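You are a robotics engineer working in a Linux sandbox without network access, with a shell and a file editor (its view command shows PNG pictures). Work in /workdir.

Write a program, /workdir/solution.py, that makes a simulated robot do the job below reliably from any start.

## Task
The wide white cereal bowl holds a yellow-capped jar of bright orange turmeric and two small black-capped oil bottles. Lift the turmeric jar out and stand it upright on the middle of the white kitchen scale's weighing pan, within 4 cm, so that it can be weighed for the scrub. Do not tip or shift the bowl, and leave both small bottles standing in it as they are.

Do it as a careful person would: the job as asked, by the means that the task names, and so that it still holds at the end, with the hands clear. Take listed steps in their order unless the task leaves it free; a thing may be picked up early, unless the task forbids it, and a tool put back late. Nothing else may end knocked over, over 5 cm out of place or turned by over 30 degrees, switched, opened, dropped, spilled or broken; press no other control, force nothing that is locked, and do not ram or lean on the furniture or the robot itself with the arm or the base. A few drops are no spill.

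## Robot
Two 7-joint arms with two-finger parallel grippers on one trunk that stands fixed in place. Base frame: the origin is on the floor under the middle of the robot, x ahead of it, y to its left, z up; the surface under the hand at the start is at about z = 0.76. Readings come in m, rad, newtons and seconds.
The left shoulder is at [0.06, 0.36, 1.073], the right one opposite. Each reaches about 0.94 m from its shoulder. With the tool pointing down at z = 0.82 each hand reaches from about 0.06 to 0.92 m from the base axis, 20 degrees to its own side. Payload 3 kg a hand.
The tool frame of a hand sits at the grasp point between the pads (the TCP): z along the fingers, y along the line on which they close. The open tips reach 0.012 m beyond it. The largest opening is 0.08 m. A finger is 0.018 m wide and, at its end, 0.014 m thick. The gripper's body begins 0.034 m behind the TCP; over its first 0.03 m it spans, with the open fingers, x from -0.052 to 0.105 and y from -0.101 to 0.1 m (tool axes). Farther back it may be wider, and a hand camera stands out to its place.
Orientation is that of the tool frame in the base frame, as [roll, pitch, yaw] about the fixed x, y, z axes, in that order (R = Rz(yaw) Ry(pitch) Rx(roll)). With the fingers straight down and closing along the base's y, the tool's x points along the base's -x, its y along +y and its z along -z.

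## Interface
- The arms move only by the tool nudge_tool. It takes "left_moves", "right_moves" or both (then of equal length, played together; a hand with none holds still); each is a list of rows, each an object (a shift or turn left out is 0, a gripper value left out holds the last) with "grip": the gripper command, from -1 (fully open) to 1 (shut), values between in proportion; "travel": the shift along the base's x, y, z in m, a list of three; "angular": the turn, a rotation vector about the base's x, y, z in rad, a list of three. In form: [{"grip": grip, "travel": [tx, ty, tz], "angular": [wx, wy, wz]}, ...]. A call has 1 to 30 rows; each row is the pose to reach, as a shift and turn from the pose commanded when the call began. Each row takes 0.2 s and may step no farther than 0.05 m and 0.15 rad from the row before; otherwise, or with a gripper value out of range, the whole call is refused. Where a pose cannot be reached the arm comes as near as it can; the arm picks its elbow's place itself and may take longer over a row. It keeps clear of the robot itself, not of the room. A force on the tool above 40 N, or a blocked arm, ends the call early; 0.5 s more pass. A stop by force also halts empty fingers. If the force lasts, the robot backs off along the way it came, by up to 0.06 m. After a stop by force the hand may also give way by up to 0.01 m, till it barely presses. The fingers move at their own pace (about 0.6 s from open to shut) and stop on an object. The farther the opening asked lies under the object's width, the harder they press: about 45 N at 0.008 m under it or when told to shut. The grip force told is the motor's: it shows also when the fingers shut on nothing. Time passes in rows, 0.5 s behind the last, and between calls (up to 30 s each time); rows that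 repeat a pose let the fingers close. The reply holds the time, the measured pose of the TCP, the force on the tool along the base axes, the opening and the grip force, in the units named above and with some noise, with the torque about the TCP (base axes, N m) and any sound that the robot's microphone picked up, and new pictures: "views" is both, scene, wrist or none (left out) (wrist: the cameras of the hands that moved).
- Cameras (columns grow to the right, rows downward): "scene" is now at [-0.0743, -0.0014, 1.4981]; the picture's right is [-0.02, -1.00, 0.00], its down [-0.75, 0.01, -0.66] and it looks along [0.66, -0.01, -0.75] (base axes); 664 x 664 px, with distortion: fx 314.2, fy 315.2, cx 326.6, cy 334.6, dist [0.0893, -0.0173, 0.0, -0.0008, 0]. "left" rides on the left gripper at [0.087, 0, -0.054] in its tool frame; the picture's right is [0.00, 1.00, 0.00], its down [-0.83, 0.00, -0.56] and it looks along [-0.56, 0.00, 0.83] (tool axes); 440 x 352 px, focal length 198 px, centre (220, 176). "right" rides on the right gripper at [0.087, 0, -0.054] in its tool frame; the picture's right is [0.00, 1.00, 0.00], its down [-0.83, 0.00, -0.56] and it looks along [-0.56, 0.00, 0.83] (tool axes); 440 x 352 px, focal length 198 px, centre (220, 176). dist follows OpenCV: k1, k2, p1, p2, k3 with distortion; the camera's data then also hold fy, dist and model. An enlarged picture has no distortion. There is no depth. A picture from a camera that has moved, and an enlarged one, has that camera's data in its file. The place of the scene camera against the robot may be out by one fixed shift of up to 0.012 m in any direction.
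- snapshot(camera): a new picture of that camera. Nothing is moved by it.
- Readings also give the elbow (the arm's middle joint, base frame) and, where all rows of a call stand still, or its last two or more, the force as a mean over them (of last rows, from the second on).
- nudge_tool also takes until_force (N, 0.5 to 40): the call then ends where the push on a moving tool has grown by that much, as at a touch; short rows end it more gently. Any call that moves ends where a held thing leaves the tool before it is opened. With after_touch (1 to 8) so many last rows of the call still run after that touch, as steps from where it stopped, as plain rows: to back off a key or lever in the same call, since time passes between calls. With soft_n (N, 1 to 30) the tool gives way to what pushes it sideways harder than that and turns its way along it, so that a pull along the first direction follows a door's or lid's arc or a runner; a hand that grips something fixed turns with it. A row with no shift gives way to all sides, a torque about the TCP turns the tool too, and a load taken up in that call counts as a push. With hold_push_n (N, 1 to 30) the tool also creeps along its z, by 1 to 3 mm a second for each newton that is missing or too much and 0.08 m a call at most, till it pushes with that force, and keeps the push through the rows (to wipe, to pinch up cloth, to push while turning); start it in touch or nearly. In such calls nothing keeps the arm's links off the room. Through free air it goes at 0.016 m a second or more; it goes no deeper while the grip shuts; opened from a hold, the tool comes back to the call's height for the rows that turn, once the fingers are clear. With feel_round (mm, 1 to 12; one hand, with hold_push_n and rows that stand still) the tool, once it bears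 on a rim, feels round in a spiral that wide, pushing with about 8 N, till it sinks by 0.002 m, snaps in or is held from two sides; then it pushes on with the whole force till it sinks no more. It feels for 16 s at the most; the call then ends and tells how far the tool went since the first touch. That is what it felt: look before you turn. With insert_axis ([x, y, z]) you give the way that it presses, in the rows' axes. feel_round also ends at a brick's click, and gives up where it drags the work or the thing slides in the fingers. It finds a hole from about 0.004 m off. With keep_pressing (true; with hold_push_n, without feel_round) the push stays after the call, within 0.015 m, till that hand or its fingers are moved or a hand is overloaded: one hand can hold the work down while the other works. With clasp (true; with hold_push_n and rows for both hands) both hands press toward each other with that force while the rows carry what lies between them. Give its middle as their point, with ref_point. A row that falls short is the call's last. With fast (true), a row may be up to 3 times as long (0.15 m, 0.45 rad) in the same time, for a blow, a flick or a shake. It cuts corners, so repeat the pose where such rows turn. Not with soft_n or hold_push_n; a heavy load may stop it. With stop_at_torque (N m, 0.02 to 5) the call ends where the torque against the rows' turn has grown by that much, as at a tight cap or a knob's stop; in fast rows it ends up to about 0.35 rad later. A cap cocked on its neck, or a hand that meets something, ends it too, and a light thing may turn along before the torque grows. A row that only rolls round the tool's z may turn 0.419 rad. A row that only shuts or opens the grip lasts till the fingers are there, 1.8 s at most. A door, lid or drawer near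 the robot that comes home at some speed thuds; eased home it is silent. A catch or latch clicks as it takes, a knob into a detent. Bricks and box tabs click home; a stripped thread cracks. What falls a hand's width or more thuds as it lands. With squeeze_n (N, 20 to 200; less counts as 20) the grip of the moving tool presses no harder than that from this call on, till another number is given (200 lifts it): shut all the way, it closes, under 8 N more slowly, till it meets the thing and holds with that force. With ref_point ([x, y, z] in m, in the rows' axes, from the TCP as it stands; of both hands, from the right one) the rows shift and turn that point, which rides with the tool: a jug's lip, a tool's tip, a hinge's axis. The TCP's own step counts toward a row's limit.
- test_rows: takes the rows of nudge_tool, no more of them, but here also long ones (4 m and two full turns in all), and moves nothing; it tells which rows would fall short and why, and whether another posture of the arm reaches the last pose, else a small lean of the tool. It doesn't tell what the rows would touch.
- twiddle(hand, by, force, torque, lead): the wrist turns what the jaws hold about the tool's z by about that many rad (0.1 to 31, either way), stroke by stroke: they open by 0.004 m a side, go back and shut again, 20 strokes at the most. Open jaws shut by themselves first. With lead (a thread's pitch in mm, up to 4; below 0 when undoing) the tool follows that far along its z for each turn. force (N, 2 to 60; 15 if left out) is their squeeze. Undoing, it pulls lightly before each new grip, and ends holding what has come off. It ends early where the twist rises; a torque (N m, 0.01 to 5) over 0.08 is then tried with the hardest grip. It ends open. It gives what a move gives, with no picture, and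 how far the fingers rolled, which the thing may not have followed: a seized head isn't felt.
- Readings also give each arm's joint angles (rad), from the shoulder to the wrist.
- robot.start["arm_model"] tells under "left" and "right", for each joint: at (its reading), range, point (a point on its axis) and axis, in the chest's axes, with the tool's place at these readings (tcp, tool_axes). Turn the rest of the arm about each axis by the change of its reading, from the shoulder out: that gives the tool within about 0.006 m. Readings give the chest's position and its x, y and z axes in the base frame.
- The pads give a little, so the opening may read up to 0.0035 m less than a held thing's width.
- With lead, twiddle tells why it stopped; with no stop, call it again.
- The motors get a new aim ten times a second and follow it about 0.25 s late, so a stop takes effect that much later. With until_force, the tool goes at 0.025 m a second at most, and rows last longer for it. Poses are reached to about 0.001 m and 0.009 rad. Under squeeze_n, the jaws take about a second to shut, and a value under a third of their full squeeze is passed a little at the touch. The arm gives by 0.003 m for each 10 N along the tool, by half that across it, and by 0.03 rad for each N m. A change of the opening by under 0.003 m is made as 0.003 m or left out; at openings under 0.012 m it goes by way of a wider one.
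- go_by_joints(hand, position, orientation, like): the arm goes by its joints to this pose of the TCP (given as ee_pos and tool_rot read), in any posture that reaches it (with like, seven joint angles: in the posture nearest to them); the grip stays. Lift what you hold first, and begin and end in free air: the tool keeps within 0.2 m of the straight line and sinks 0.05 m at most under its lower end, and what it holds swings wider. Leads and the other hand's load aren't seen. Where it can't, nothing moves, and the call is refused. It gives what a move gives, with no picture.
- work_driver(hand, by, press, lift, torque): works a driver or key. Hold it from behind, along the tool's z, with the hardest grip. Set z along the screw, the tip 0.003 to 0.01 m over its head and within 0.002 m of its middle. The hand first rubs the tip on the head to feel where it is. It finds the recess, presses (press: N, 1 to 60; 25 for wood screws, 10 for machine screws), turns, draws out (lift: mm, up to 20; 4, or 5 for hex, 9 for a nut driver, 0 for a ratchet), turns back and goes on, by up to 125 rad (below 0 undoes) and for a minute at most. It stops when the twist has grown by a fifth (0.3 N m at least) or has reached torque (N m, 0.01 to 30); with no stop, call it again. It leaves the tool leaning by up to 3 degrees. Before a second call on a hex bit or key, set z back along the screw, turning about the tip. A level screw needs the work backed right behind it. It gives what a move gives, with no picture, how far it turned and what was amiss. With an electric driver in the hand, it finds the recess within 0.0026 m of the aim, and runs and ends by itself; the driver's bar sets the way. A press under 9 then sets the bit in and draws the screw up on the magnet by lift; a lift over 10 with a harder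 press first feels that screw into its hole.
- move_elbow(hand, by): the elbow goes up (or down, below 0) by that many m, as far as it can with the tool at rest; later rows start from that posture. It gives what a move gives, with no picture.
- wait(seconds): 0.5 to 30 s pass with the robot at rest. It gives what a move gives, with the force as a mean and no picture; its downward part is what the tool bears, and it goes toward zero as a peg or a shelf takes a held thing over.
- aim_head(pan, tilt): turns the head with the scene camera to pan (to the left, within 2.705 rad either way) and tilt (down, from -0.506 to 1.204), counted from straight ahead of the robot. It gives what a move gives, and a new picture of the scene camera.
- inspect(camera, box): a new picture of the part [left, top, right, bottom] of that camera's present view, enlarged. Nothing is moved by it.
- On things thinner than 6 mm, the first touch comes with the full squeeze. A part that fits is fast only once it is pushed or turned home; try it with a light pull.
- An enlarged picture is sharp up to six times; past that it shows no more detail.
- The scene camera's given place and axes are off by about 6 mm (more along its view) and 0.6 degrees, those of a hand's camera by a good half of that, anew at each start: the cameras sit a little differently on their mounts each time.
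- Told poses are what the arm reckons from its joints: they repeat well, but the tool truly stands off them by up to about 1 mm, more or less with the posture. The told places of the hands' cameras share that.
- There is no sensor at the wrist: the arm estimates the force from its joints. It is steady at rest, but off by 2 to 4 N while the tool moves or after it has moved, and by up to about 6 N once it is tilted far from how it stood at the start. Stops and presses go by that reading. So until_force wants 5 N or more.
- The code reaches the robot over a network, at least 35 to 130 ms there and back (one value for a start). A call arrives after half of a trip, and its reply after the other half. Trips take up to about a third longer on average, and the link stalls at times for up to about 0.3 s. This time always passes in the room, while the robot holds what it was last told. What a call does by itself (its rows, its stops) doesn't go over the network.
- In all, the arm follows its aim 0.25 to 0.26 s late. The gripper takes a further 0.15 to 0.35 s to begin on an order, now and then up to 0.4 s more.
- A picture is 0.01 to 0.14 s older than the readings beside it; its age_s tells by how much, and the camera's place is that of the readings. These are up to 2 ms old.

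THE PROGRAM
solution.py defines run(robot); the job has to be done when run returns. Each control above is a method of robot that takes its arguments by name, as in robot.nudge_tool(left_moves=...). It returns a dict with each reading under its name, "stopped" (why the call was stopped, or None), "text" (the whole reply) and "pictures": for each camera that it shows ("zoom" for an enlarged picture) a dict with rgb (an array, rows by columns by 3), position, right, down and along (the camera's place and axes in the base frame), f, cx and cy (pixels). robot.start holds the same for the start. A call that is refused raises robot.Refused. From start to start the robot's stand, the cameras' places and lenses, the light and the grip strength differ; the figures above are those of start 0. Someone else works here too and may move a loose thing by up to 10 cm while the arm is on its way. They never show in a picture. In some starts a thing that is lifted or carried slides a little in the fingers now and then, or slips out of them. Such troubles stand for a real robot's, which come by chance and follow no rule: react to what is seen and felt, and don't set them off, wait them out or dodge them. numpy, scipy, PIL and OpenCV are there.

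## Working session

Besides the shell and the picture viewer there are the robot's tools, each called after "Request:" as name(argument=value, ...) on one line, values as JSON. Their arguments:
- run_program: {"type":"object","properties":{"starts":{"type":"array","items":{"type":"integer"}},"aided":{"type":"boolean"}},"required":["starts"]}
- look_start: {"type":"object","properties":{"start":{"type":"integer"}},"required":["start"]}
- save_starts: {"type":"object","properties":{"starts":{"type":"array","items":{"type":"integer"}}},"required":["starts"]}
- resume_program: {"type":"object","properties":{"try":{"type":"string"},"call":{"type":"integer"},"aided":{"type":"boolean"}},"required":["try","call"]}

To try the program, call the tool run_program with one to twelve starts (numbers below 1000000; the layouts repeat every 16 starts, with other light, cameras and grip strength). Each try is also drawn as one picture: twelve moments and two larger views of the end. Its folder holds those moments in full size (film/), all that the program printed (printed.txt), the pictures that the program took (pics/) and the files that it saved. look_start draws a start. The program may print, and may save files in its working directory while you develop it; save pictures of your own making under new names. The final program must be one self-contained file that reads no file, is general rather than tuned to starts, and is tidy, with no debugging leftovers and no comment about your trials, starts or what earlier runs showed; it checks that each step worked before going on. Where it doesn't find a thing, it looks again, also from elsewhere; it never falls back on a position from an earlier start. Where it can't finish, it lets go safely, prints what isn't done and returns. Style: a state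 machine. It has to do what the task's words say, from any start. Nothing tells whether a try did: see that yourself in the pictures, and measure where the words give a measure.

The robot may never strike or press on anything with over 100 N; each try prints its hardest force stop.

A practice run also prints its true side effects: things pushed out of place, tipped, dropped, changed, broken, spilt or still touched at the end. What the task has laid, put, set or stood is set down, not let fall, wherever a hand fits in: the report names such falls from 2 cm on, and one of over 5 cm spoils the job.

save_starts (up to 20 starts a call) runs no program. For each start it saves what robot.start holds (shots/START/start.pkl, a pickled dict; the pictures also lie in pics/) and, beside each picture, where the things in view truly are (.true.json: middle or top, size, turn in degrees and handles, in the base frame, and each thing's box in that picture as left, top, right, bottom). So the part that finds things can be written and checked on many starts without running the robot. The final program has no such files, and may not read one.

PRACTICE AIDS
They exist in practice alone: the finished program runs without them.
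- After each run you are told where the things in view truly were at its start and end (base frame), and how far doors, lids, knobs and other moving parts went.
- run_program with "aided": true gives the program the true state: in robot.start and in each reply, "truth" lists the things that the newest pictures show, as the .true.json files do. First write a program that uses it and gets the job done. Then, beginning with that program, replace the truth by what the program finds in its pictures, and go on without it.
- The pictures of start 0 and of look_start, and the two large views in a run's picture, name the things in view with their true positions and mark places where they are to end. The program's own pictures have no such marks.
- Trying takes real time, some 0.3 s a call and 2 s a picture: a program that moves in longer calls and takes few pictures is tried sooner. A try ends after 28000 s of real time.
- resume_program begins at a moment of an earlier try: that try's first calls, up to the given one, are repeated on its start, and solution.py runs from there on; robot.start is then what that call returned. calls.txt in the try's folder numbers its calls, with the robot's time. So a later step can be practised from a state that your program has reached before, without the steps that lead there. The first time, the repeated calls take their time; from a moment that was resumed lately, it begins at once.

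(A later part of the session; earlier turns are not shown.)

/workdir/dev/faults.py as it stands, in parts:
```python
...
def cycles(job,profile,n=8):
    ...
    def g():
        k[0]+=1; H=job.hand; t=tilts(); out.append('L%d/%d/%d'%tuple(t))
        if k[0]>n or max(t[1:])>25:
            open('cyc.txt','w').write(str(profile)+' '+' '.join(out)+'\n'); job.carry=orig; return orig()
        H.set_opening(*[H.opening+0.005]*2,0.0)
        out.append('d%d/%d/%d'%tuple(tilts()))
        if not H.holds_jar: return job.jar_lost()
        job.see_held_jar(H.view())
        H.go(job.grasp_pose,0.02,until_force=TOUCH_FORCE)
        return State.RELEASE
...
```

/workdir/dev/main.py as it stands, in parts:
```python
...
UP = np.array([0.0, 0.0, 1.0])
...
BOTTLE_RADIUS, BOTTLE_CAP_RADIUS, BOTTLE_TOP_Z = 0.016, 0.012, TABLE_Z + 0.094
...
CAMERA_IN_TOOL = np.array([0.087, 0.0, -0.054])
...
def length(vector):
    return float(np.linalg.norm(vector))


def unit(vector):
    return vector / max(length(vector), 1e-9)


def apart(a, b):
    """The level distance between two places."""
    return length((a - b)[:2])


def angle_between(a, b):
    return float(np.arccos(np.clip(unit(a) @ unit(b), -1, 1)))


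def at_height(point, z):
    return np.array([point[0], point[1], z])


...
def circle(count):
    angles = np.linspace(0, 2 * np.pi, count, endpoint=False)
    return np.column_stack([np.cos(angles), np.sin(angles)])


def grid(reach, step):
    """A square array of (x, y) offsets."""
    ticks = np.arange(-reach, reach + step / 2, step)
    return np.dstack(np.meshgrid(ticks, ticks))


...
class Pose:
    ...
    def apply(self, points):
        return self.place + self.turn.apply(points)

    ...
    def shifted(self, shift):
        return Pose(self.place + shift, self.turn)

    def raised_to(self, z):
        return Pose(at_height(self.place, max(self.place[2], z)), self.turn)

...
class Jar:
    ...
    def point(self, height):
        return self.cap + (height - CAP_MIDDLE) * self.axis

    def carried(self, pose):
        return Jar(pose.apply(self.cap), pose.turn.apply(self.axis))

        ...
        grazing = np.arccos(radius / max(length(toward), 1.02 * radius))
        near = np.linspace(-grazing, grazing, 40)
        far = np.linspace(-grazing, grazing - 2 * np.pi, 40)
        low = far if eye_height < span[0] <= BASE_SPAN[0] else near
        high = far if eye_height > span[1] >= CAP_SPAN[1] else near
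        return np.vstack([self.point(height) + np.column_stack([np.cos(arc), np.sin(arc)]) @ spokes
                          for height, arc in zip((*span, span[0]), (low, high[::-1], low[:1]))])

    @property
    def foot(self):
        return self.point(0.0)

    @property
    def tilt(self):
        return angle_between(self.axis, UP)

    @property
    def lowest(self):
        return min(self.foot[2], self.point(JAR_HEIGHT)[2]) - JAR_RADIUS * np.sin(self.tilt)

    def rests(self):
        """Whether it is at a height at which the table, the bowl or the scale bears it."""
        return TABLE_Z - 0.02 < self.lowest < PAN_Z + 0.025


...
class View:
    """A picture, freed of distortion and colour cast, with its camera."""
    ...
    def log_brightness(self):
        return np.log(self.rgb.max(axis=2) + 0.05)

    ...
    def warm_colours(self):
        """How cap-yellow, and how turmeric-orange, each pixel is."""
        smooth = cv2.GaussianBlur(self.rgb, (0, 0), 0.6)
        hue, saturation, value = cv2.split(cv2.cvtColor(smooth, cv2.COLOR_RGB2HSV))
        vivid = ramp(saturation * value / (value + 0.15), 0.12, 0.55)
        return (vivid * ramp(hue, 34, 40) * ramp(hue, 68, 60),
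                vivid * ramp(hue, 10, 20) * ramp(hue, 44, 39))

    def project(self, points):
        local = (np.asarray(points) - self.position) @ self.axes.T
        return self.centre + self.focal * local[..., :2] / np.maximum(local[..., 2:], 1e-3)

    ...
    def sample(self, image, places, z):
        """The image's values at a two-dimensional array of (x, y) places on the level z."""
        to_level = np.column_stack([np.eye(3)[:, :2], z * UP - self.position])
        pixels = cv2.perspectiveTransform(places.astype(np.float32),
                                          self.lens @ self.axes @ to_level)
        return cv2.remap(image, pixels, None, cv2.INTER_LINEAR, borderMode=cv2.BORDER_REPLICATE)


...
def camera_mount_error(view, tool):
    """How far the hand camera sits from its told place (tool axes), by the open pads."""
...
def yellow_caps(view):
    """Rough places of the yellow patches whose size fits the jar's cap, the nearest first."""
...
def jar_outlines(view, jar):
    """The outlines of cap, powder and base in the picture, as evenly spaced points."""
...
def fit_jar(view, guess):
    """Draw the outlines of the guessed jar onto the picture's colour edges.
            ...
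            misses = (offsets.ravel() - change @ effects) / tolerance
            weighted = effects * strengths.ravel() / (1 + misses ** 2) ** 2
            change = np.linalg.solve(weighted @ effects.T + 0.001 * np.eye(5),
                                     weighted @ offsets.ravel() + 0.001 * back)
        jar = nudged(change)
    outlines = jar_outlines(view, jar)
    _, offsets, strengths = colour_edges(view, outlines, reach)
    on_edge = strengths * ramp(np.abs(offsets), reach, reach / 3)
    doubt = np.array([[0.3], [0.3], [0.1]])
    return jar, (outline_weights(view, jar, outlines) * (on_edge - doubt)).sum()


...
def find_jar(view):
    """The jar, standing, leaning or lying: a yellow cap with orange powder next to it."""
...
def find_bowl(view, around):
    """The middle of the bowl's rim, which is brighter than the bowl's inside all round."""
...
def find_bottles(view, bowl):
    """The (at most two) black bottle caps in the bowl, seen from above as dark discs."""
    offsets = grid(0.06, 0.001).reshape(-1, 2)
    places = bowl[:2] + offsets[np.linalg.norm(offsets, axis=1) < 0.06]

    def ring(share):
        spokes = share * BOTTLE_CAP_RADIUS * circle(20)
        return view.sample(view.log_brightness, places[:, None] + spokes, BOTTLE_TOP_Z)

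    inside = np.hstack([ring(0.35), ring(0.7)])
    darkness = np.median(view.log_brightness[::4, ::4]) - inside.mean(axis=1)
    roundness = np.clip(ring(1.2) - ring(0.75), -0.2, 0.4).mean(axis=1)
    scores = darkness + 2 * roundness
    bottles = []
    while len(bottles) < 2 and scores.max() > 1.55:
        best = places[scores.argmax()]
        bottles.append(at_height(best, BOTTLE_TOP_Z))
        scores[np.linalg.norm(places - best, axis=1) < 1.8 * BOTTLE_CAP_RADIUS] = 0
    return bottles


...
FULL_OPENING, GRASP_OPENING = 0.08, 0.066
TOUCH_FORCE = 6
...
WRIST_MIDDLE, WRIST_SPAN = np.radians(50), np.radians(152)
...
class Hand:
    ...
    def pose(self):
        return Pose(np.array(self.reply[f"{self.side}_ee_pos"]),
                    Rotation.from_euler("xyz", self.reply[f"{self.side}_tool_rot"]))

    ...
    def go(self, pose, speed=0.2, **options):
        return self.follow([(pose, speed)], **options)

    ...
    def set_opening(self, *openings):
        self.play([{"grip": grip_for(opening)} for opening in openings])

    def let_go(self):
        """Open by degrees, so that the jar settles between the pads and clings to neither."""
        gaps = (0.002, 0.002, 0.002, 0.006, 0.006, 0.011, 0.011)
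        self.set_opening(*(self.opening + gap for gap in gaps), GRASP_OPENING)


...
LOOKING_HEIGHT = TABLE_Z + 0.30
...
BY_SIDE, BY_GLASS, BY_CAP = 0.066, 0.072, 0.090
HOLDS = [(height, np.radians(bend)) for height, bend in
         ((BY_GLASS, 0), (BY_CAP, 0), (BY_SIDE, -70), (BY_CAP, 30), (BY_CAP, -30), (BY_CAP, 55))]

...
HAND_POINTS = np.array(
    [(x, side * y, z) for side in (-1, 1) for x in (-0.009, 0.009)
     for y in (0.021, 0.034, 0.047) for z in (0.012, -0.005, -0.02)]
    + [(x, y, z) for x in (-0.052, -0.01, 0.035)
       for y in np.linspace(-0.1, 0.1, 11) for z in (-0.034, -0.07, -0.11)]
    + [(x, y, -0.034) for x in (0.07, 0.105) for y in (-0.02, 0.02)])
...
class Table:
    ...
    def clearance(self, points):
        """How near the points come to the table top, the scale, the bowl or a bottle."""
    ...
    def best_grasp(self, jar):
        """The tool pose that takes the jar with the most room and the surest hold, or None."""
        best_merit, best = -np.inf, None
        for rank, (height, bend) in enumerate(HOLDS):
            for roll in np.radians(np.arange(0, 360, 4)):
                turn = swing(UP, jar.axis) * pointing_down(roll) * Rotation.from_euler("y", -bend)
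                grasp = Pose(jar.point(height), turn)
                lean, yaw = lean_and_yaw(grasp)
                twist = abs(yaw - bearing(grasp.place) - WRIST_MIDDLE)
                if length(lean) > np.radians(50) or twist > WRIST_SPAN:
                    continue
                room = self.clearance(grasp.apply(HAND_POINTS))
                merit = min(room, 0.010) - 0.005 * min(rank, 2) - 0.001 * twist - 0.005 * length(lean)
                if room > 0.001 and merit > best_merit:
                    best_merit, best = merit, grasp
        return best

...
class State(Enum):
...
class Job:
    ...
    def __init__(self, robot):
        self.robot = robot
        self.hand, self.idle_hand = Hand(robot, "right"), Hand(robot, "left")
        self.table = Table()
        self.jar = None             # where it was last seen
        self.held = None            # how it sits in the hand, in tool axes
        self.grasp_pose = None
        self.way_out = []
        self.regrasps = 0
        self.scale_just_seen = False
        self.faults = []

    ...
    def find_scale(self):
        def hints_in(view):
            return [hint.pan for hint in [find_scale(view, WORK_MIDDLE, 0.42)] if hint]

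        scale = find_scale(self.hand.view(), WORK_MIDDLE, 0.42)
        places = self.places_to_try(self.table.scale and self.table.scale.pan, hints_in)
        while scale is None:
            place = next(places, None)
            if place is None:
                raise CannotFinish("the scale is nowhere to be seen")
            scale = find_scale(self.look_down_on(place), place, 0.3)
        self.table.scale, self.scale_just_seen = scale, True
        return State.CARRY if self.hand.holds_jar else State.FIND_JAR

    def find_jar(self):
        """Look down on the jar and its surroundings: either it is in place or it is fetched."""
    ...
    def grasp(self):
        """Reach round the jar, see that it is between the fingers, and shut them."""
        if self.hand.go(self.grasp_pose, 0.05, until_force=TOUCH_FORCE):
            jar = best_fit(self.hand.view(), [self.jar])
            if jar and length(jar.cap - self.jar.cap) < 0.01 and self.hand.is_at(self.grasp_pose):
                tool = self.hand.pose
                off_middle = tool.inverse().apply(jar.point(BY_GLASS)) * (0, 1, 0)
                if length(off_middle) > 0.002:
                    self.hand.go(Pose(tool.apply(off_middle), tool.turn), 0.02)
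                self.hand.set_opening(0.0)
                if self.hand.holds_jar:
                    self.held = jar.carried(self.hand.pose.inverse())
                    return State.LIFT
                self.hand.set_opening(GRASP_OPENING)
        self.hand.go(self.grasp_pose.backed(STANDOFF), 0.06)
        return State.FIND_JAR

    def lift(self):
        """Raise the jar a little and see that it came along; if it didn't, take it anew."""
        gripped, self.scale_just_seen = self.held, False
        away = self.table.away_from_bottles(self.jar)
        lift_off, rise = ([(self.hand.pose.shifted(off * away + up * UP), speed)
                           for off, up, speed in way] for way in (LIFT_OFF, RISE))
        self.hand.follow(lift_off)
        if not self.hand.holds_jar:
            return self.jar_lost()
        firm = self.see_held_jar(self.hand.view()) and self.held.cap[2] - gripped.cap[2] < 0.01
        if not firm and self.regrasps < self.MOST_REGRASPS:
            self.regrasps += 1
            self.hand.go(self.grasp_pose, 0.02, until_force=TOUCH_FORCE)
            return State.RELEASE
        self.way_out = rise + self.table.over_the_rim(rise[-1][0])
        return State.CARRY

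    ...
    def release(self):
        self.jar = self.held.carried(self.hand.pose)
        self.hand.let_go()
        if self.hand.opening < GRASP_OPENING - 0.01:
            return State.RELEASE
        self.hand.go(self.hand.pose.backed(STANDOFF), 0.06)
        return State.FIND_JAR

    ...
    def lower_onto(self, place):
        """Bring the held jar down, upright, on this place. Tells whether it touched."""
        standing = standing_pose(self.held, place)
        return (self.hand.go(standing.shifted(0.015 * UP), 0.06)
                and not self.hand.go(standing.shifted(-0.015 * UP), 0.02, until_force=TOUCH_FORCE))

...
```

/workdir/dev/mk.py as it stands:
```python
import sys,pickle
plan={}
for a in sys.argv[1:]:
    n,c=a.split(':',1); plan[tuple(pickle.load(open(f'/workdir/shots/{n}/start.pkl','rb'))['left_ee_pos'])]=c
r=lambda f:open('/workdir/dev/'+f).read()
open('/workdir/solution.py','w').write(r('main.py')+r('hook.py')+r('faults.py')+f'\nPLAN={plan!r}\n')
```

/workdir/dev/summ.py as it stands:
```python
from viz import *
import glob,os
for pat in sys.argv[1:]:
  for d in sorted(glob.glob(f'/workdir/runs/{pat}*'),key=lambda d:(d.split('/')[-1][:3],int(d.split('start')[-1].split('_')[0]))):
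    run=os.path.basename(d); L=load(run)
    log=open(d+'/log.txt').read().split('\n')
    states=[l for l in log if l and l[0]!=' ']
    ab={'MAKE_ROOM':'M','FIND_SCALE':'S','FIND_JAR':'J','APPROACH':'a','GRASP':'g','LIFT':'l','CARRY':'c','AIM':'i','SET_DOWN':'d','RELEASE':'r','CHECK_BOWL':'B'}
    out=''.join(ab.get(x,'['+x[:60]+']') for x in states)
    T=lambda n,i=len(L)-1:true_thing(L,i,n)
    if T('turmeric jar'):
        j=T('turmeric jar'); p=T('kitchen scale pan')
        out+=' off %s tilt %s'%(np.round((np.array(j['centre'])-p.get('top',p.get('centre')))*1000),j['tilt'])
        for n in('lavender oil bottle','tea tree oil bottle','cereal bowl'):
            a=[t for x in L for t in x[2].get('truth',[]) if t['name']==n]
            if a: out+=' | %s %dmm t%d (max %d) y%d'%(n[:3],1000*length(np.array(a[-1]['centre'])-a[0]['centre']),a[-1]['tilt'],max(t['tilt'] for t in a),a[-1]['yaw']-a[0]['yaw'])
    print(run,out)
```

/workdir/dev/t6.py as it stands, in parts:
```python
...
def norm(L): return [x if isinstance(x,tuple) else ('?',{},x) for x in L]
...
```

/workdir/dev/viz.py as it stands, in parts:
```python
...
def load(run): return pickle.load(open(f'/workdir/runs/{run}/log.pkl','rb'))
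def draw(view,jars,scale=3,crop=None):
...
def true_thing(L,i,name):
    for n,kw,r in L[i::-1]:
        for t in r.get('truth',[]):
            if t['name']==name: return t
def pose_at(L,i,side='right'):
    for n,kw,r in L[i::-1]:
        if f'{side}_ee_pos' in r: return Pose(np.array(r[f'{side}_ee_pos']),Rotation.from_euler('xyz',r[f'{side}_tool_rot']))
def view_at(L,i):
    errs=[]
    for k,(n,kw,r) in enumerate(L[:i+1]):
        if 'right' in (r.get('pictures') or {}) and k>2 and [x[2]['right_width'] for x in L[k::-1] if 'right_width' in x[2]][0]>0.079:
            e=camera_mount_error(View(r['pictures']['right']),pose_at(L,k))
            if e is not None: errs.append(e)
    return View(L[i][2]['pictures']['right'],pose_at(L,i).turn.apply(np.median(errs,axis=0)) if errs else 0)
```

View /workdir/dev/m.png

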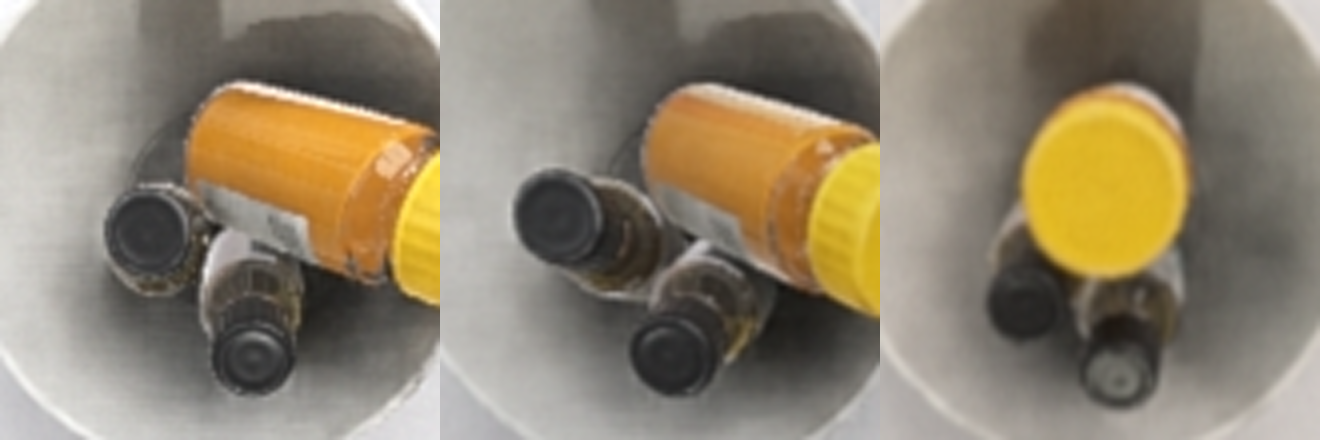

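```bash
cd /workdir/dev && cat > t10.py <<'EOF'
from viz import *
import itertools
from multiprocessing import Pool
cv2.setNumThreads(1)
S=pickle.load(open('/tmp/bowlset.pkl','rb'))
P=list(itertools.product([(0.35,0.7),(0.6,0.8),(0.75,)],[(0.75,1.2),(0.8,1.05),(0.85,1.1),(0.85,1.2)],[0.15,0.3],[1,2],[0,1,2]))
def one(s):
    run,i,pic,sh,c,bs,caps=s
    view=View(pic,sh); bowl=find_bowl(view,c)
    if bowl is None or max(b['tilt'] for b in bs)>60: return None
    off=grid(0.06,0.001).reshape(-1,2); places=bowl[:2]+off[np.linalg.norm(off,axis=1)<0.06]
    C={}
    def ring(share):
        if share not in C: C[share]=view.sample(view.log_brightness, places[:, None] + share*BOTTLE_CAP_RADIUS*circle(20), BOTTLE_TOP_Z)
        return C[share]
    D=[]
    for b,cap in zip(bs,caps):
        ray=cap+0.004*unit(cap-b['centre'])-view.position; app=view.position+ray*(BOTTLE_TOP_Z-view.position[2])/ray[2]
        D.append(np.linalg.norm(places-app[:2],axis=1))
    med=np.median(view.log_brightness[::4, ::4]); res=[]
    for ins,(a,b),cl,w,u in P:
        inside=np.hstack([ring(x) for x in ins])
        sc=med-inside.mean(axis=1)-u*ring(ins[-1]).std(axis=1)+w*np.clip((ring(b)-ring(a))/cl,-1,1).mean(axis=1)
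        t=min(sc[d<0.006].max() if (d<0.006).any() else 9 for d in D); f=sc[np.minimum(*D)>0.018].max()
        res.append((t,f))
    return res
if __name__=='__main__':
    R=Pool(8).map(one,S); names=[s[:2] for s,r in zip(S,R) if r]; R=np.array([r for r in R if r])
    sc=[((R[:,k,0].min()-R[:,k,1].max())/np.median(R[:,k,0]),k) for k in range(len(P))]
    for m,k in sorted(sc)[::-1][:12]:
        print(P[k],round(m,3),'true',np.percentile(R[:,k,0],[0,2,50]),'false',np.percentile(R[:,k,1],[50,98,100]),'minmargin',(R[:,k,0]-R[:,k,1]).min().round(2),names[R[:,k,0].argmin()],names[R[:,k,1].argmax()])
EOF
time python t10.py
```

```text
((0.35, 0.7), (0.85, 1.1), 0.3, 2, 0) -0.047 true [2.601 2.81  3.134] false [1.691 2.172 2.748] minmargin 0.18 ('016_start32', 19) ('022_start58', 17)
((0.6, 0.8), (0.85, 1.1), 0.3, 2, 0) -0.067 true [2.482 2.733 3.057] false [1.672 2.249 2.687] minmargin 0.21 ('016_start32', 19) ('022_start58', 17)
((0.75,), (0.85, 1.1), 0.3, 2, 0) -0.067 true [2.482 2.736 3.024] false [1.673 2.261 2.686] minmargin 0.13 ('016_start32', 19) ('022_start58', 17)
((0.6, 0.8), (0.85, 1.1), 0.3, 1, 0) -0.091 true [1.773 1.922 2.174] false [1.268 1.593 1.971] minmargin 0.04 ('016_start32', 19) ('022_start58', 17)
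((0.75,), (0.85, 1.1), 0.3, 1, 0) -0.092 true [1.773 1.901 2.132] false [1.267 1.599 1.969] minmargin -0.04 ('016_start32', 19) ('022_start58', 17)
((0.75,), (0.8, 1.05), 0.3, 2, 0) -0.092 true [2.419 2.665 3.124] false [1.686 2.241 2.707] minmargin 0.04 ('022_start58', 15) ('022_start58', 17)
((0.75,), (0.8, 1.05), 0.3, 1, 0) -0.096 true [1.769 1.864 2.191] false [1.279 1.618 1.98 ] minmargin -0.02 ('016_start32', 19) ('022_start58', 17)
((0.6, 0.8), (0.8, 1.05), 0.3, 2, 0) -0.1 true [2.392 2.688 3.161] false [1.679 2.201 2.708] minmargin -0.01 ('022_start58', 15) ('022_start58', 17)
((0.6, 0.8), (0.8, 1.05), 0.3, 1, 0) -0.105 true [1.748 1.893 2.232] false [1.276 1.574 1.981] minmargin -0.06 ('022_start58', 15) ('022_start58', 17)
((0.35, 0.7), (0.8, 1.05), 0.3, 2, 0) -0.112 true [2.402 2.741 3.222] false [1.707 2.23  2.762] minmargin -0.18 ('019_start52', 19) ('022_start58', 17)
((0.6, 0.8), (0.75, 1.2), 0.15, 2, 0) -0.115 true [2.876 3.02  3.305] false [2.239 2.69  3.256] minmargin -0.19 ('022_start58', 15) ('022_start58', 17)
((0.35, 0.7), (0.85, 1.1), 0.3, 1, 0) -0.118 true [1.767 1.999 2.269] false [1.29  1.547 2.034] minmargin -0.02 ('019_start52', 19) ('022_start58', 17)
real	0m35.769s
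user	1m8.441s
sys	0m2.101s
```

```bash
cd /workdir && python - <<'EOF'
p='dev/main.py'; s=open(p).read()
def rep(a,b,n=1):
    global s
    assert s.count(a)==n,(a,s.count(a))
    s=s.replace(a,b)
rep("roundness = np.clip(ring(1.2) - ring(0.75), -0.2, 0.4).mean(axis=1)","roundness = np.clip((ring(1.1) - ring(0.85)) / 0.3, -1, 1).mean(axis=1)")
rep("scores.max() > 1.55","scores.max() > 2.35")
rep('''    @property
    def holds_jar(self):
        return 0.012 < self.opening < 0.05 and self.reply[f"{self.side}_grasp_force"] > 5

''','')
rep('''    def let_go(self):''','''    def grip(self):
        """Shut the fingers, unless they squeeze already. Tells whether they have the jar."""
        if self.reply[f"{self.side}_grasp_force"] < 15:
            self.set_opening(0.0)
        return 0.012 < self.opening < 0.05

    def let_go(self):''')
rep("return State.CARRY if self.hand.holds_jar else State.FIND_JAR","return State.CARRY if self.held else State.FIND_JAR")
rep('''                self.hand.set_opening(0.0)
                if self.hand.holds_jar:
''','''                if self.hand.grip():
''')
rep("if not self.hand.holds_jar:","if not self.hand.grip():",3)
rep('''        self.jar = self.held.carried(self.hand.pose)
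        self.hand.let_go()
        if self.hand.opening < GRASP_OPENING - 0.01:
            return State.RELEASE
''','''        self.hand.let_go()
        if self.hand.opening < GRASP_OPENING - 0.01:
            return State.RELEASE
        self.jar, self.held = self.held.carried(self.hand.pose), None
''')
rep('''        self.jar = self.held.carried(self.hand.pose)
        self.hand.go(self.hand.pose.shifted(0.04 * UP), 0.1)''','''        self.jar, self.held = self.held.carried(self.hand.pose), None
        self.hand.go(self.hand.pose.shifted(0.04 * UP), 0.1)''')
rep("        if self.hand.holds_jar:\n            spot","        if self.held:\n            spot")
rep("self.held = None            # how it sits in the hand, in tool axes","self.held = None            # how it sits in the hand, in tool axes, while it is held")
rep('''        return (self.hand.go(standing.shifted(0.015 * UP), 0.06)
                and not self.hand.go(standing.shifted(-0.015 * UP), 0.02, until_force=TOUCH_FORCE))''',
'''        return (self.hand.go(standing.raised_to(self.hand.pose.place[2]), 0.06)
                and not self.hand.go(standing.shifted(-0.015 * UP), 0.02, until_force=TOUCH_FORCE))''')
open(p,'w').write(s)
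EOF
sed -i 's/if not H.holds_jar/if not H.grip()/' dev/faults.py; grep -n holds_jar dev/main.py; cat dev/main.py dev/hook.py > solution.py
```

```text
(no output)
```

Request:
resume_program(try="022_start58", call=18, aided=true)

```text
start 58: the program ran to its end; ended at 106 s after 54 calls; force stops 0; side effects: lavender oil tipped; tea tree oil tipped; turmeric tipped; lavender oil was pushed out of place; tea tree oil was pushed out of place; picture: runs/023_start58/film.png
truly, at the start (base frame, m): turmeric jar middle [0.48, 0.133, 0.82], turned -90.0 degrees; kitchen scale pan top [0.693, -0.125, 0.778], turned -90.0 degrees; cereal bowl middle [0.48, 0.15, 0.794], turned -90.0 degrees; lavender oil bottle middle [0.489, 0.168, 0.809], turned -87.0 degrees; tea tree oil bottle middle [0.458, 0.162, 0.812], turned -95.0 degrees; lid middle [0.481, 0.136, 0.864], turned -90.0 degrees; lid middle [0.489, 0.168, 0.843], turned -87.0 degrees; lid middle [0.458, 0.163, 0.846], turned -95.0 degrees; mixing spatula middle [0.67, 0.175, 0.762], turned -12.0 degrees; kitchen scale tare button middle [0.589, -0.18, 0.779], slid to -0.0 (shut 0.0, open 0.002); quilted glass jar middle [0.711, 0.401, 0.811], turned -90.0 degrees; large measuring spoon middle [0.715, 0.308, 0.769], turned 20.0 degrees; medium measuring spoon middle [0.709, 0.1, 0.766], turned 7.0 degrees; small measuring spoon middle [0.691, 0.051, 0.765], turned -2.0 degrees; kitchen scale middle [0.675, -0.125, 0.769], turned -90.0 degrees; honey bottle middle [0.716, 0.491, 0.788], turned -66.0 degrees
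truly, at the end (base frame, m): turmeric jar middle [0.451, 0.128, 0.816], turned -48.0 degrees; kitchen scale pan top [0.693, -0.125, 0.778], turned -90.0 degrees; cereal bowl middle [0.48, 0.149, 0.794], turned -92.0 degrees; lavender oil bottle middle [0.487, 0.161, 0.806], turned -34.0 degrees; tea tree oil bottle middle [0.442, 0.163, 0.807], turned -79.0 degrees; lid middle [0.42, 0.127, 0.848], turned -48.0 degrees; lid middle [0.421, 0.164, 0.834], turned -79.0 degrees; lid middle [0.478, 0.14, 0.833], turned -34.0 degrees; vanilla cap middle [0.66, 0.695, 0.858], turned -78.0 degrees; mixing spatula middle [0.67, 0.175, 0.762], turned -12.0 degrees; vanilla extract bottle middle [0.66, 0.695, 0.811], turned -78.0 degrees; metal screw band middle [0.685, 0.598, 0.768], turned -60.0 degrees; honey bottle middle [0.716, 0.491, 0.788], turned -66.0 degrees; small measuring spoon middle [0.691, 0.051, 0.765], turned -2.0 degrees; flat metal lid middle [0.685, 0.598, 0.761], turned -76.0 degrees; medium measuring spoon middle [0.709, 0.1, 0.766], turned 7.0 degrees
truly, parts that move: kitchen scale tare button slides from 0 (shut) to 2 (open) mm: -0 at the start, -0 to -0 on the way, -0 at the end; second window handle turns from 0 (shut) to 90 (open) degrees: 0 at the start, 0 to 0 on the way, 0 at the end
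Not done: the jar was not seen standing on the pan's middle: there is no room for the fingers round the jar
```

```bash
cd /workdir/dev && ls ../runs | tail -2; python summ.py 023; cut -c1-170 ../runs/023*/log.txt | sed -n '/^APPROACH/,/^RELEASE/p'
```

```text
022_start67
023_start58
023_start58 MSJaJagJaglcJJaglJa[END ["the jar was not seen standing on the pan's middle: the] off [-242.  253.   38.] tilt 44 | lav 7mm t40 (max 44) y51 | tea 16mm t38 (max 49) y24 | cer 1mm t0 (max 11) y-2
APPROACH
   12 39.1 [0.36, 0.1627, 0.9858] 0.066 0.1  
   13 41.6 [0.4265, 0.1126, 0.894] 0.066 0.1  
   14 snapshot right 
    jar [0.427 0.113 0.856] [0. 0. 1.] bowl [0.481 0.147 0.828] [0.453 0.168 0.854] [0.424 0.142 0.854]
FIND_JAR
   15 42.8 [0.4267, 0.1127, 0.8934] 0.08 0.0  
   16 45.0 [0.3849, 0.1683, 0.9856] 0.08 0.0  
   17 snapshot right 
    jar [0.428 0.113 0.845] [-0.655 -0.174  0.735] bowl [0.48  0.147 0.828] [0.492 0.157 0.854] [0.454 0.166 0.854]
APPROACH
   18 46.8 [0.3848, 0.1684, 0.9856] 0.066 0.1  
   19 51.9 [0.3911, 0.1029, 0.8864] 0.066 0.1  
   20 snapshot right 
    jar [0.432 0.114 0.847] [-0.658 -0.199  0.726] bowl [0.48  0.147 0.828] [0.492 0.157 0.854] [0.454 0.166 0.854]
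GRASP
   21 55.1 [0.4335, 0.1164, 0.8456] 0.066 0.0  
   22 snapshot right 
   23 57.0 [0.3948, 0.1045, 0.8877] 0.066 0.0  
FIND_JAR
   24 58.2 [0.3948, 0.1045, 0.8878] 0.08 0.1  
   25 63.1 [0.3897, 0.1707, 0.9854] 0.08 0.1  
   26 snapshot right 
    jar [0.428 0.113 0.845] [-0.651 -0.199  0.732] bowl [0.48  0.147 0.828] [0.493 0.157 0.854] [0.454 0.169 0.854]
APPROACH
   27 64.6 [0.3898, 0.1706, 0.9854] 0.066 0.0  
   28 68.3 [0.4423, 0.1189, 0.9] 0.066 0.1  
   29 snapshot right 
    jar [0.426 0.113 0.848] [-0.646 -0.165  0.746] bowl [0.48  0.147 0.828] [0.493 0.157 0.854] [0.454 0.169 0.854]
GRASP
   30 71.3 [0.4285, 0.1133, 0.8454] 0.066 0.1  
   31 snapshot right 
   32 73.5 [0.4284, 0.1134, 0.8456] 0.0387 33.8  
    held [-0.003  0.    -0.001] [-0.817 -0.024 -0.577] pan [ 0.694 -0.129  0.778]
LIFT
   33 74.9 [0.4294, 0.1109, 0.868] 0.0387 34.1  
      true jar [0.457 0.119 0.839] tilt 44 rel [ 0.028  0.008 -0.029]
      MOVED tea tree oil bottle [ 0.003 -0.006 -0.001] yaw -103.0 tilt 2
   34 snapshot right 
    held [-0.005  0.001  0.001] [-0.843 -0.017 -0.537] pan [ 0.694 -0.129  0.778]
CARRY
   35 77.0 [0.4339, 0.0922, 0.928] 0.0016 0.0 stopped in row 6 (right hand): the held thing left the tool; the comma 
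      true jar [0.456 0.123 0.816] tilt 44 rel [ 0.022  0.031 -0.112]
      MOVED lavender oil bottle [0. 0. 0.] yaw -89.0 tilt 4
      MOVED tea tree oil bottle [0.    0.008 0.001] yaw -95.0 tilt 11
   36 77.9 [0.4334, 0.0924, 0.9282] 0.0 25.3  
   37 79.1 [0.4332, 0.0917, 0.9677] 0.0 25.8  
FIND_JAR
   38 80.6 [0.433, 0.0919, 0.9677] 0.0796 0.0  
   39 83.8 [0.3879, 0.147, 0.9859] 0.0796 0.0  
   40 snapshot right 
    jar [0.427 0.116 0.846] [-0.644 -0.128  0.754] bowl [0.48  0.147 0.828] [0.493 0.157 0.854] [0.454 0.169 0.854]
FIND_JAR
   41 85.3 [0.384, 0.1712, 0.985] 0.0796 0.1  
   42 snapshot right 
    jar [0.427 0.115 0.846] [-0.651 -0.179  0.738] bowl [0.481 0.147 0.828] [0.491 0.159 0.854] [0.461 0.169 0.854]
APPROACH
   43 86.8 [0.3843, 0.1709, 0.9849] 0.0655 0.1  
   44 90.6 [0.4419, 0.1232, 0.9006] 0.0655 0.0  
   45 snapshot right 
    jar [0.425 0.115 0.848] [-0.653 -0.139  0.744] bowl [0.481 0.147 0.828] [0.491 0.159 0.854] [0.461 0.169 0.854]
GRASP
   46 93.8 [0.4275, 0.115, 0.8449] 0.0655 0.1  
   47 snapshot right 
   48 95.8 [0.428, 0.1155, 0.8454] 0.0387 33.7  
    held [-0.004  0.    -0.001] [-0.82  -0.027 -0.572] pan [ 0.694 -0.129  0.778]
LIFT
   49 97.7 [0.428, 0.1126, 0.8678] 0.0 26.8 stopped in row 4 (right hand): the held thing left the tool; the comma 
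      true jar [0.444 0.117 0.814] tilt 55 rel [ 0.016  0.004 -0.054]
      MOVED cereal bowl [-0.006 -0.005  0.006] yaw -91.0 tilt 11
      MOVED lavender oil bottle [-0.012 -0.01   0.007] yaw -39.0 tilt 44
      MOVED tea tree oil bottle [-0.027 -0.011 -0.002] yaw -76.0 tilt 49
   50 98.5 [0.4282, 0.1123, 0.879] 0.0 26.3 stopped in row 1 (right hand): the held thing left the tool; the comma 
      true jar [0.45  0.122 0.816] tilt 47 rel [ 0.022  0.01  -0.063]
      MOVED cereal bowl [ 0.005  0.003 -0.004] yaw -91.0 tilt 3
      MOVED lavender oil bottle [ 0.003  0.005 -0.007] yaw -34.0 tilt 42
      MOVED tea tree oil bottle [0.006 0.004 0.   ] yaw -75.0 tilt 42
FIND_JAR
   51 100.7 [0.4293, 0.1121, 0.8801] 0.0796 0.0  
      true jar [0.451 0.128 0.816] tilt 44 rel [ 0.022  0.016 -0.064]
      MOVED cereal bowl [ 0.001  0.001 -0.002] yaw -92.0 tilt 0
      MOVED lavender oil bottle [ 0.003  0.001 -0.003] yaw -34.0 tilt 40
      MOVED tea tree oil bottle [0.002 0.004 0.   ] yaw -79.0 tilt 38
   52 104.5 [0.3822, 0.1673, 0.9849] 0.0796 0.1  
   53 snapshot right 
    jar [0.421 0.127 0.845] [-0.689  0.005  0.724] bowl [0.483 0.143 0.828] [0.425 0.157 0.854] [0.476 0.152 0.854]
APPROACH
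   54 106.3 [0.3819, 0.1676, 1.0608] 0.0796 0.2  
END ["the jar was not seen standing on the pan's middle: there is no room for the fingers round the jar"]
```

```bash
cd /workdir/dev && cat > /tmp/a.py <<'EOF'
import sys; sys.path.insert(0,'/workdir/dev')
from viz import *
L=load('023_start58'); ims=[]
tj=Jar(np.array([0.426,0.113,0.848]),unit(np.array([-0.03,-0.009,0.032])))
for i,g in((11,None),(20,Jar(np.array([0.428,0.113,0.845]),np.array([-0.655,-0.174,0.735]))),(22,Jar(np.array([0.432,0.114,0.847]),np.array([-0.658,-0.199,0.726])))):
    v=view_at(L,i)
    j=find_jar(v) if g is None else fit_jar(v,g)[0]
    print(i,v.position-v.picture['position'],j,fit_jar(v,j)[1],'from truth',fit_jar(v,tj))
    ims.append(draw(v,[j,tj],2,(j.point(0.07),110)))
cv2.imwrite('/workdir/dev/m.png',np.hstack(ims))
for k,(n,kw,r) in enumerate(L[:30]):
    if 'right' in (r.get('pictures') or {}): print(k,camera_mount_error(View(r['pictures']['right']),pose_at(L,k)))
EOF
python /tmp/a.py; cut -c1-170 ../runs/023*/log.txt | sed -n '1,/^APPROACH/p'
```

```text
11 [-0.001  0.002 -0.003] Jar(cap=array([0.427, 0.113, 0.856]), axis=array([-0.   , -0.014,  1.   ])) 0.6675824936449135 from truth (Jar(cap=array([0.428, 0.113, 0.846]), axis=array([-0.635, -0.182,  0.751])), np.float64(0.6075783468512163))
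20 [0.003 0.001 0.   ] Jar(cap=array([0.432, 0.114, 0.847]), axis=array([-0.661, -0.197,  0.724])) 0.49497782411603686 from truth (Jar(cap=array([0.432, 0.114, 0.847]), axis=array([-0.669, -0.201,  0.716])), np.float64(0.4960089184925478))
22 [0.003 0.001 0.   ] Jar(cap=array([0.432, 0.114, 0.848]), axis=array([-0.621, -0.176,  0.764])) 0.13331519436276235 from truth (Jar(cap=array([0.432, 0.114, 0.848]), axis=array([-0.619, -0.178,  0.765])), np.float64(0.12475204594966123))
3 [-0.002 -0.     0.002]
7 [-0.002  0.     0.002]
11 [-0.003 -0.     0.003]
14 [ 0.014  0.    -0.009]
17 [-0.003 -0.     0.002]
20 [ 0.014  0.001 -0.008]
22 [ 0.013  0.    -0.007]
26 [-0.003 -0.     0.002]
29 [ 0.013  0.    -0.007]
MAKE_ROOM
   1 snapshot left 
   2 29.2 [0.384, 0.1698, 1.0598] 0.08 0.0  
FIND_SCALE
   3 snapshot right 
   4 snapshot left 
   5 snapshot scene 
   6 33.4 [0.6966, -0.0558, 0.985] 0.08 0.0  
   7 snapshot right 
FIND_JAR
   8 snapshot left 
   9 snapshot scene 
   10 37.4 [0.3604, 0.1623, 0.9858] 0.08 0.1  
   11 snapshot right 
    jar [0.427 0.113 0.856] [0. 0. 1.] bowl [0.481 0.147 0.828] [0.453 0.168 0.854] [0.424 0.142 0.854]
APPROACH
```

View /workdir/dev/m.png

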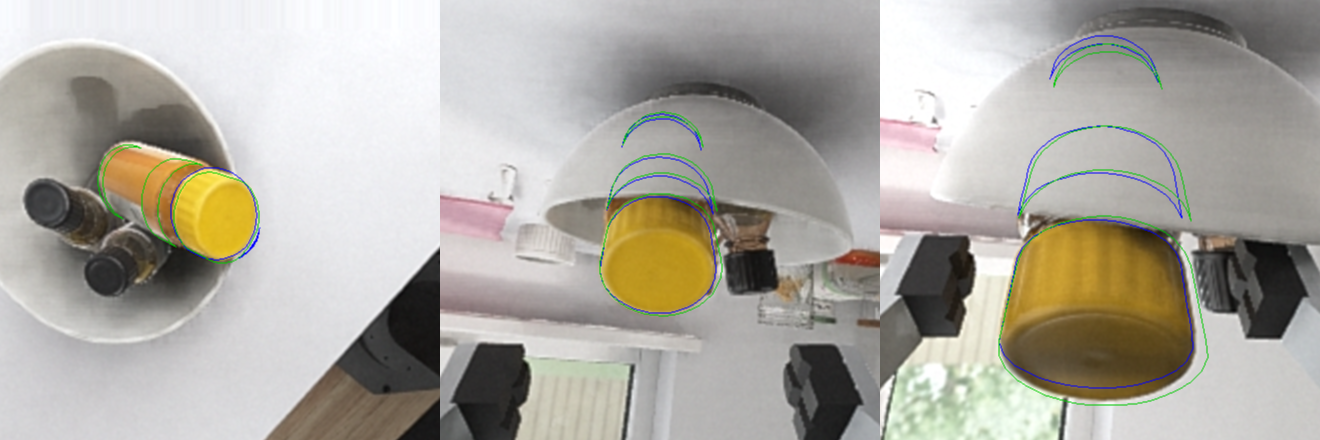

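```bash
cd /workdir/dev && cat t7.py; cat > t11.py <<'EOF'
from viz import *
import glob,os
from multiprocessing import Pool
cv2.setNumThreads(1)
def one(d):
    run=os.path.basename(d); L=load(run); out=[]
    for i,(n,kw,r) in enumerate(L):
        if n!='snapshot' or kw['camera']!='right' or abs(r['pictures']['right']['position'][2]-LOOKING_HEIGHT)>0.02: continue
        if [x[2]['right_width'] for x in L[i::-1] if 'right_width' in x[2]][0]<0.07: continue
        T=r.get('truth',[]); j=[t for t in T if t['name']=='turmeric jar']; lids=[np.array(t['centre']) for t in T if t['name']=='lid']
        if not j or not lids: continue
        c=np.array(j[0]['centre']); cap=min(lids,key=lambda l:abs(length(l-c)-0.0445)+0.03*abs(np.radians(j[0]['tilt'])-angle_between(l-c,UP)))
        if abs(length(cap-c)-0.0445)>0.003: continue
        v=view_at(L,i)
        if apart(v.position,cap)>0.12: continue
        f=find_jar(v)
        out.append((run,i,j[0]['tilt'],*((1000*apart(f.cap,cap),1000*(f.cap[2]-cap[2]),np.degrees(angle_between(f.axis,cap-c)),fit_jar(v,f)[1]) if f else (99,99,99,0))))
    return out
if __name__=='__main__':
    ds=[d for d in sorted(glob.glob('/workdir/runs/0*')) if int(os.path.basename(d)[:3])>=10 and os.path.exists(d+'/log.pkl')]
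    R=sum(Pool(4).map(one,ds),[]); A=np.array([r[2:] for r in R])
    for lo,hi in((0,15),(15,70),(70,180)):
        a=A[(A[:,0]>=lo)&(A[:,0]<hi)]; print(lo,hi,len(a)); print(np.percentile(a,[0,50,95,100],axis=0))
    for r in R:
        if r[5]>14 or r[3]>5: print(r[:3],np.round(r[3:],2))
EOF
time python t11.py
```

```text
# jar fits on all logged pictures, from perturbed guesses
from viz import *
from t6 import true_jar
import glob,os
from multiprocessing import Pool
cv2.setNumThreads(1)
def one(d):
    run=os.path.basename(d); L=load(run); out=[]; rng=np.random.default_rng(0)
    for i,(n,kw,r) in enumerate(L[:60]):
        if 'right' not in (r.get('pictures') or {}): continue
        tj=true_jar(r)
        if tj is None: continue
        v=view_at(L,i); dist=length(v.position-tj.cap)
        if dist>0.27: continue
        for k in range(3):
            j,s=fit_jar(v,Jar(tj.cap+rng.normal(0,0.002,3),unit(tj.axis+rng.normal(0,0.05,3))))
            out.append((run,i,dist,*((j.cap-tj.cap)*1000),np.degrees(angle_between(j.axis,tj.axis)),s))
    return out
if __name__=='__main__':
    R=sum(Pool().map(one,sum([glob.glob(f'/workdir/runs/{p}*') for p in sys.argv[1:]],[])),[])
    A=np.array([r[2:] for r in R])
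    for lo,hi in((0,.115),(.115,.16),(.16,.3)):
        B=A[(A[:,0]>lo)&(A[:,0]<=hi)]
        print(lo,len(B),'mean',B[:,1:].mean(0),'sd',B[:,1:].std(0),'min',B[:,1:].min(0),'max',B[:,1:].max(0))
    for r in R:
        if (length(r[3:6])>(7 if r[2]<.16 else 11) or r[6]>(6 if r[2]<.16 else 12) or r[7]<0.4): print(r[:2],np.round(r[2:],2))
0 15 259
[[ 0.     0.064 -9.039  0.11   0.461]
 [ 3.     0.928  1.31   3.546  0.692]
 [ 9.     2.026 10.837  8.926  0.7  ]
 [13.     4.811 14.216 13.964  0.849]]
15 70 28
[[24.     0.605 -3.603  0.507  0.647]
 [44.     1.531  0.83   2.964  0.927]
 [58.65   2.323  6.637  5.249  1.231]
 [59.     2.452  7.568 44.158  1.571]]
70 180 10
[[90.     0.516 -6.916  0.406  0.   ]
 [90.     1.241 -4.368  1.321  1.297]
 [90.    55.343 54.567 56.99   1.563]
 [90.    99.    99.    99.     1.564]]
('016_start33', 23, 90) [99 99 99  0]
('023_start58', 11, 44) [ 0.66  7.57 44.16  0.67]
real	0m56.281s
user	1m34.177s
sys	0m1.740s
```

```bash
cd /workdir/dev && cat > /tmp/a.py <<'EOF'
import sys; sys.path.insert(0,'/workdir/dev')
from viz import *
ims=[]
for run,i in(('016_start33',23),('023_start58',11)):
    L=load(run); v=view_at(L,i); print(run,true_thing(L,i,'turmeric jar')['centre'],yellow_caps(v))
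    place=yellow_caps(v)[0] if yellow_caps(v) else np.array(true_thing(L,i,'turmeric jar')['centre'])
    leaning = [unit(at_height(way, rise)) for rise in (0.0, 1.0) for way in circle(12)]
    def ps(axis):
        pixels = jar_outlines(v, Jar(place, axis))[1]
        pixels = (0.8 * pixels + 0.2 * pixels.mean(axis=0)).astype(np.float32)
        return cv2.remap(v.warm_colours[1], pixels[None], None, cv2.INTER_LINEAR).mean()
    for ax in [UP]+sorted(leaning,key=ps)[-4:]:
        j,s=fit_jar(v,Jar(place,ax)); print(ax,round(ps(ax),2),j.cap,j.axis,round(s,2),j.rests())
    ims.append(draw(v,[j],3,(place,70)))
    p=v.project(place); y,o=v.warm_colours
    ims.append(cv2.resize(cv2.getRectSubPix((np.dstack([0*y,y,o])*255).astype(np.uint8),(140,140),tuple(p)),(420,420)))
cv2.imwrite('/workdir/dev/m.png',np.hstack(ims))
EOF
python /tmp/a.py
```

```text
016_start33 [0.52, -0.071, 0.782] []
[0. 0. 1.] 0.0 [ 0.515 -0.072  0.782] [-0. -0.  1.] -0.18 False
[0.866 0.5   0.   ] 0.09 [ 0.529 -0.072  0.783] [ 0.884  0.467 -0.005] -0.55 True
[0.612 0.354 0.707] 0.1 [ 0.517 -0.073  0.782] [0.612 0.354 0.707] -0.47 False
[-0.    -0.707  0.707] 0.14 [ 0.52  -0.061  0.784] [ 0.014 -0.71   0.704] -0.09 False
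[0.    0.707 0.707] 0.29 [ 0.519 -0.07   0.792] [0.02  0.761 0.648] -0.27 False
023_start58 [0.456, 0.122, 0.816] [array([0.427, 0.112, 0.863])]
[0. 0. 1.] 0.0 [0.427 0.113 0.856] [-0.    -0.014  1.   ] 0.66 True
[-1.  0.  0.] 0.51 [0.436 0.113 0.856] [-0.996  0.051 -0.069] -0.1 False
[-0.612 -0.354  0.707] 0.56 [0.428 0.113 0.846] [-0.623 -0.201  0.756] 0.6 True
[-0.866 -0.5    0.   ] 0.56 [0.433 0.116 0.861] [-0.858 -0.513 -0.   ] -0.0 False
[-0.707  0.     0.707] 0.57 [0.428 0.113 0.847] [-0.676 -0.13   0.725] 0.61 True
```

View /workdir/dev/m.png

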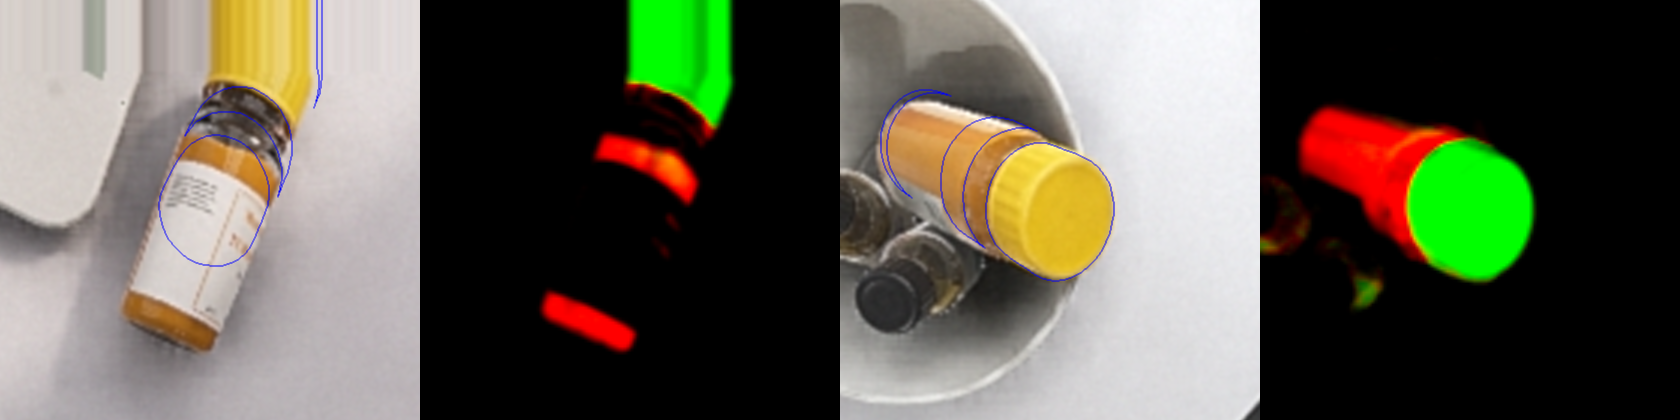

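```bash
cd /workdir && python - <<'EOF'
p='dev/main.py'; s=open(p).read()
def rep(a,b,n=1):
    global s
    assert s.count(a)==n,(a,s.count(a))
    s=s.replace(a,b)
rep('''    doubt = np.array([[0.3], [0.3], [0.1]])
''','''    # The label doesn't go all round: at the jar's back the outlines run through plain powder.
    orange = cv2.remap(view.warm_colours[1], np.float32(outlines[1:]), None, cv2.INTER_LINEAR)
    on_edge[1:] = np.maximum(on_edge[1:], 0.6 * orange)
    doubt = np.array([[0.3], [0.3], [0.1]])
''')
rep("((BY_GLASS, 0), (BY_CAP, 0), (BY_SIDE, -70), (BY_CAP, 30), (BY_CAP, -30), (BY_CAP, 55))]","((BY_GLASS, 0), (BY_CAP, 0), (BY_CAP, -30), (BY_CAP, 30), (BY_SIDE, -70), (BY_CAP, 55))]")
rep('''                if length(lean) > np.radians(50) or twist > WRIST_SPAN:
                    continue
                room = self.clearance(grasp.apply(HAND_POINTS))
                merit = min(room, 0.010) - 0.005 * min(rank, 2) - 0.001 * twist - 0.005 * length(lean)
''','''                camera_is_low = turn.apply(CAMERA_IN_TOOL)[2] < 0
                if length(lean) > np.radians(50) or twist > WRIST_SPAN or camera_is_low:
                    continue
                room = self.clearance(grasp.apply(HAND_POINTS))
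                merit = min(room, 0.010) - 0.005 * (rank + length(lean)) - 0.001 * twist
''')
open(p,'w').write(s)
EOF
cd dev; python t11.py; python t7.py 020 022 | tail -20; python mk.py '68:drop(job,4,[0.03,-0.19,0.86])' '69:drop(job,4,[0.2,-0.24,0.865],[0.5,0.3,0])' '70:drop(job,4,[0.0,-0.2,0.85],[0,-0.6,0])' '71:drop(job,2)' '72:drop(job,3)' '73:drop(job,4,[0.18,-0.26,0.865],[-0.4,-0.4,0])'
```

```text
0 15 259
[[ 0.     0.064 -9.039  0.11   0.461]
 [ 3.     0.928  1.31   3.546  0.692]
 [ 9.     2.026 10.837  8.926  0.7  ]
 [13.     4.811 14.216 13.964  1.025]]
15 70 28
[[24.     0.197 -5.997  0.507  0.647]
 [44.     1.616  0.764  2.964  1.196]
 [58.65   2.326  5.432  4.883  1.448]
 [59.     2.591  7.038  5.35   1.64 ]]
70 180 10
[[90.     0.516 -6.916  0.406  0.   ]
 [90.     1.241 -4.368  1.321  1.336]
 [90.    55.343 54.567 56.99   1.564]
 [90.    99.    99.    99.     1.565]]
('016_start33', 23, 90) [99 99 99  0]
0 267 mean [-0.348  1.762 -2.019  0.967  0.975] sd [0.631 1.142 0.941 0.477 0.098] min [-1.645 -0.971 -6.063  0.082  0.755] max [ 1.282  5.128 -0.175  2.417  1.12 ]
0.115 87 mean [-0.276 -0.841 -0.449  2.381  1.028] sd [0.586 0.819 0.579 0.584 0.051] min [-1.627 -3.363 -1.929  1.023  0.867] max [1.256 0.684 0.664 4.164 1.136]
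0.16 150 mean [ 0.124 -0.503 -2.4    5.285  0.718] sd [0.889 1.239 4.995 2.001 0.13 ] min [ -1.86   -5.437 -10.807   1.051   0.53 ] max [ 2.483  2.35   6.707 10.878  1.309]
('020_start1', 14) [ 0.11 -1.3   4.5  -5.96  1.08  1.09]
('020_start1', 14) [ 0.11 -1.22  4.13 -5.57  0.88  1.08]
('020_start1', 14) [ 0.11 -1.29  4.59 -6.06  1.09  1.09]
('020_start1', 17) [ 0.11 -0.65  4.13 -5.85  1.65  1.06]
('020_start1', 17) [ 0.11 -0.69  4.2  -5.92  1.62  1.06]
```

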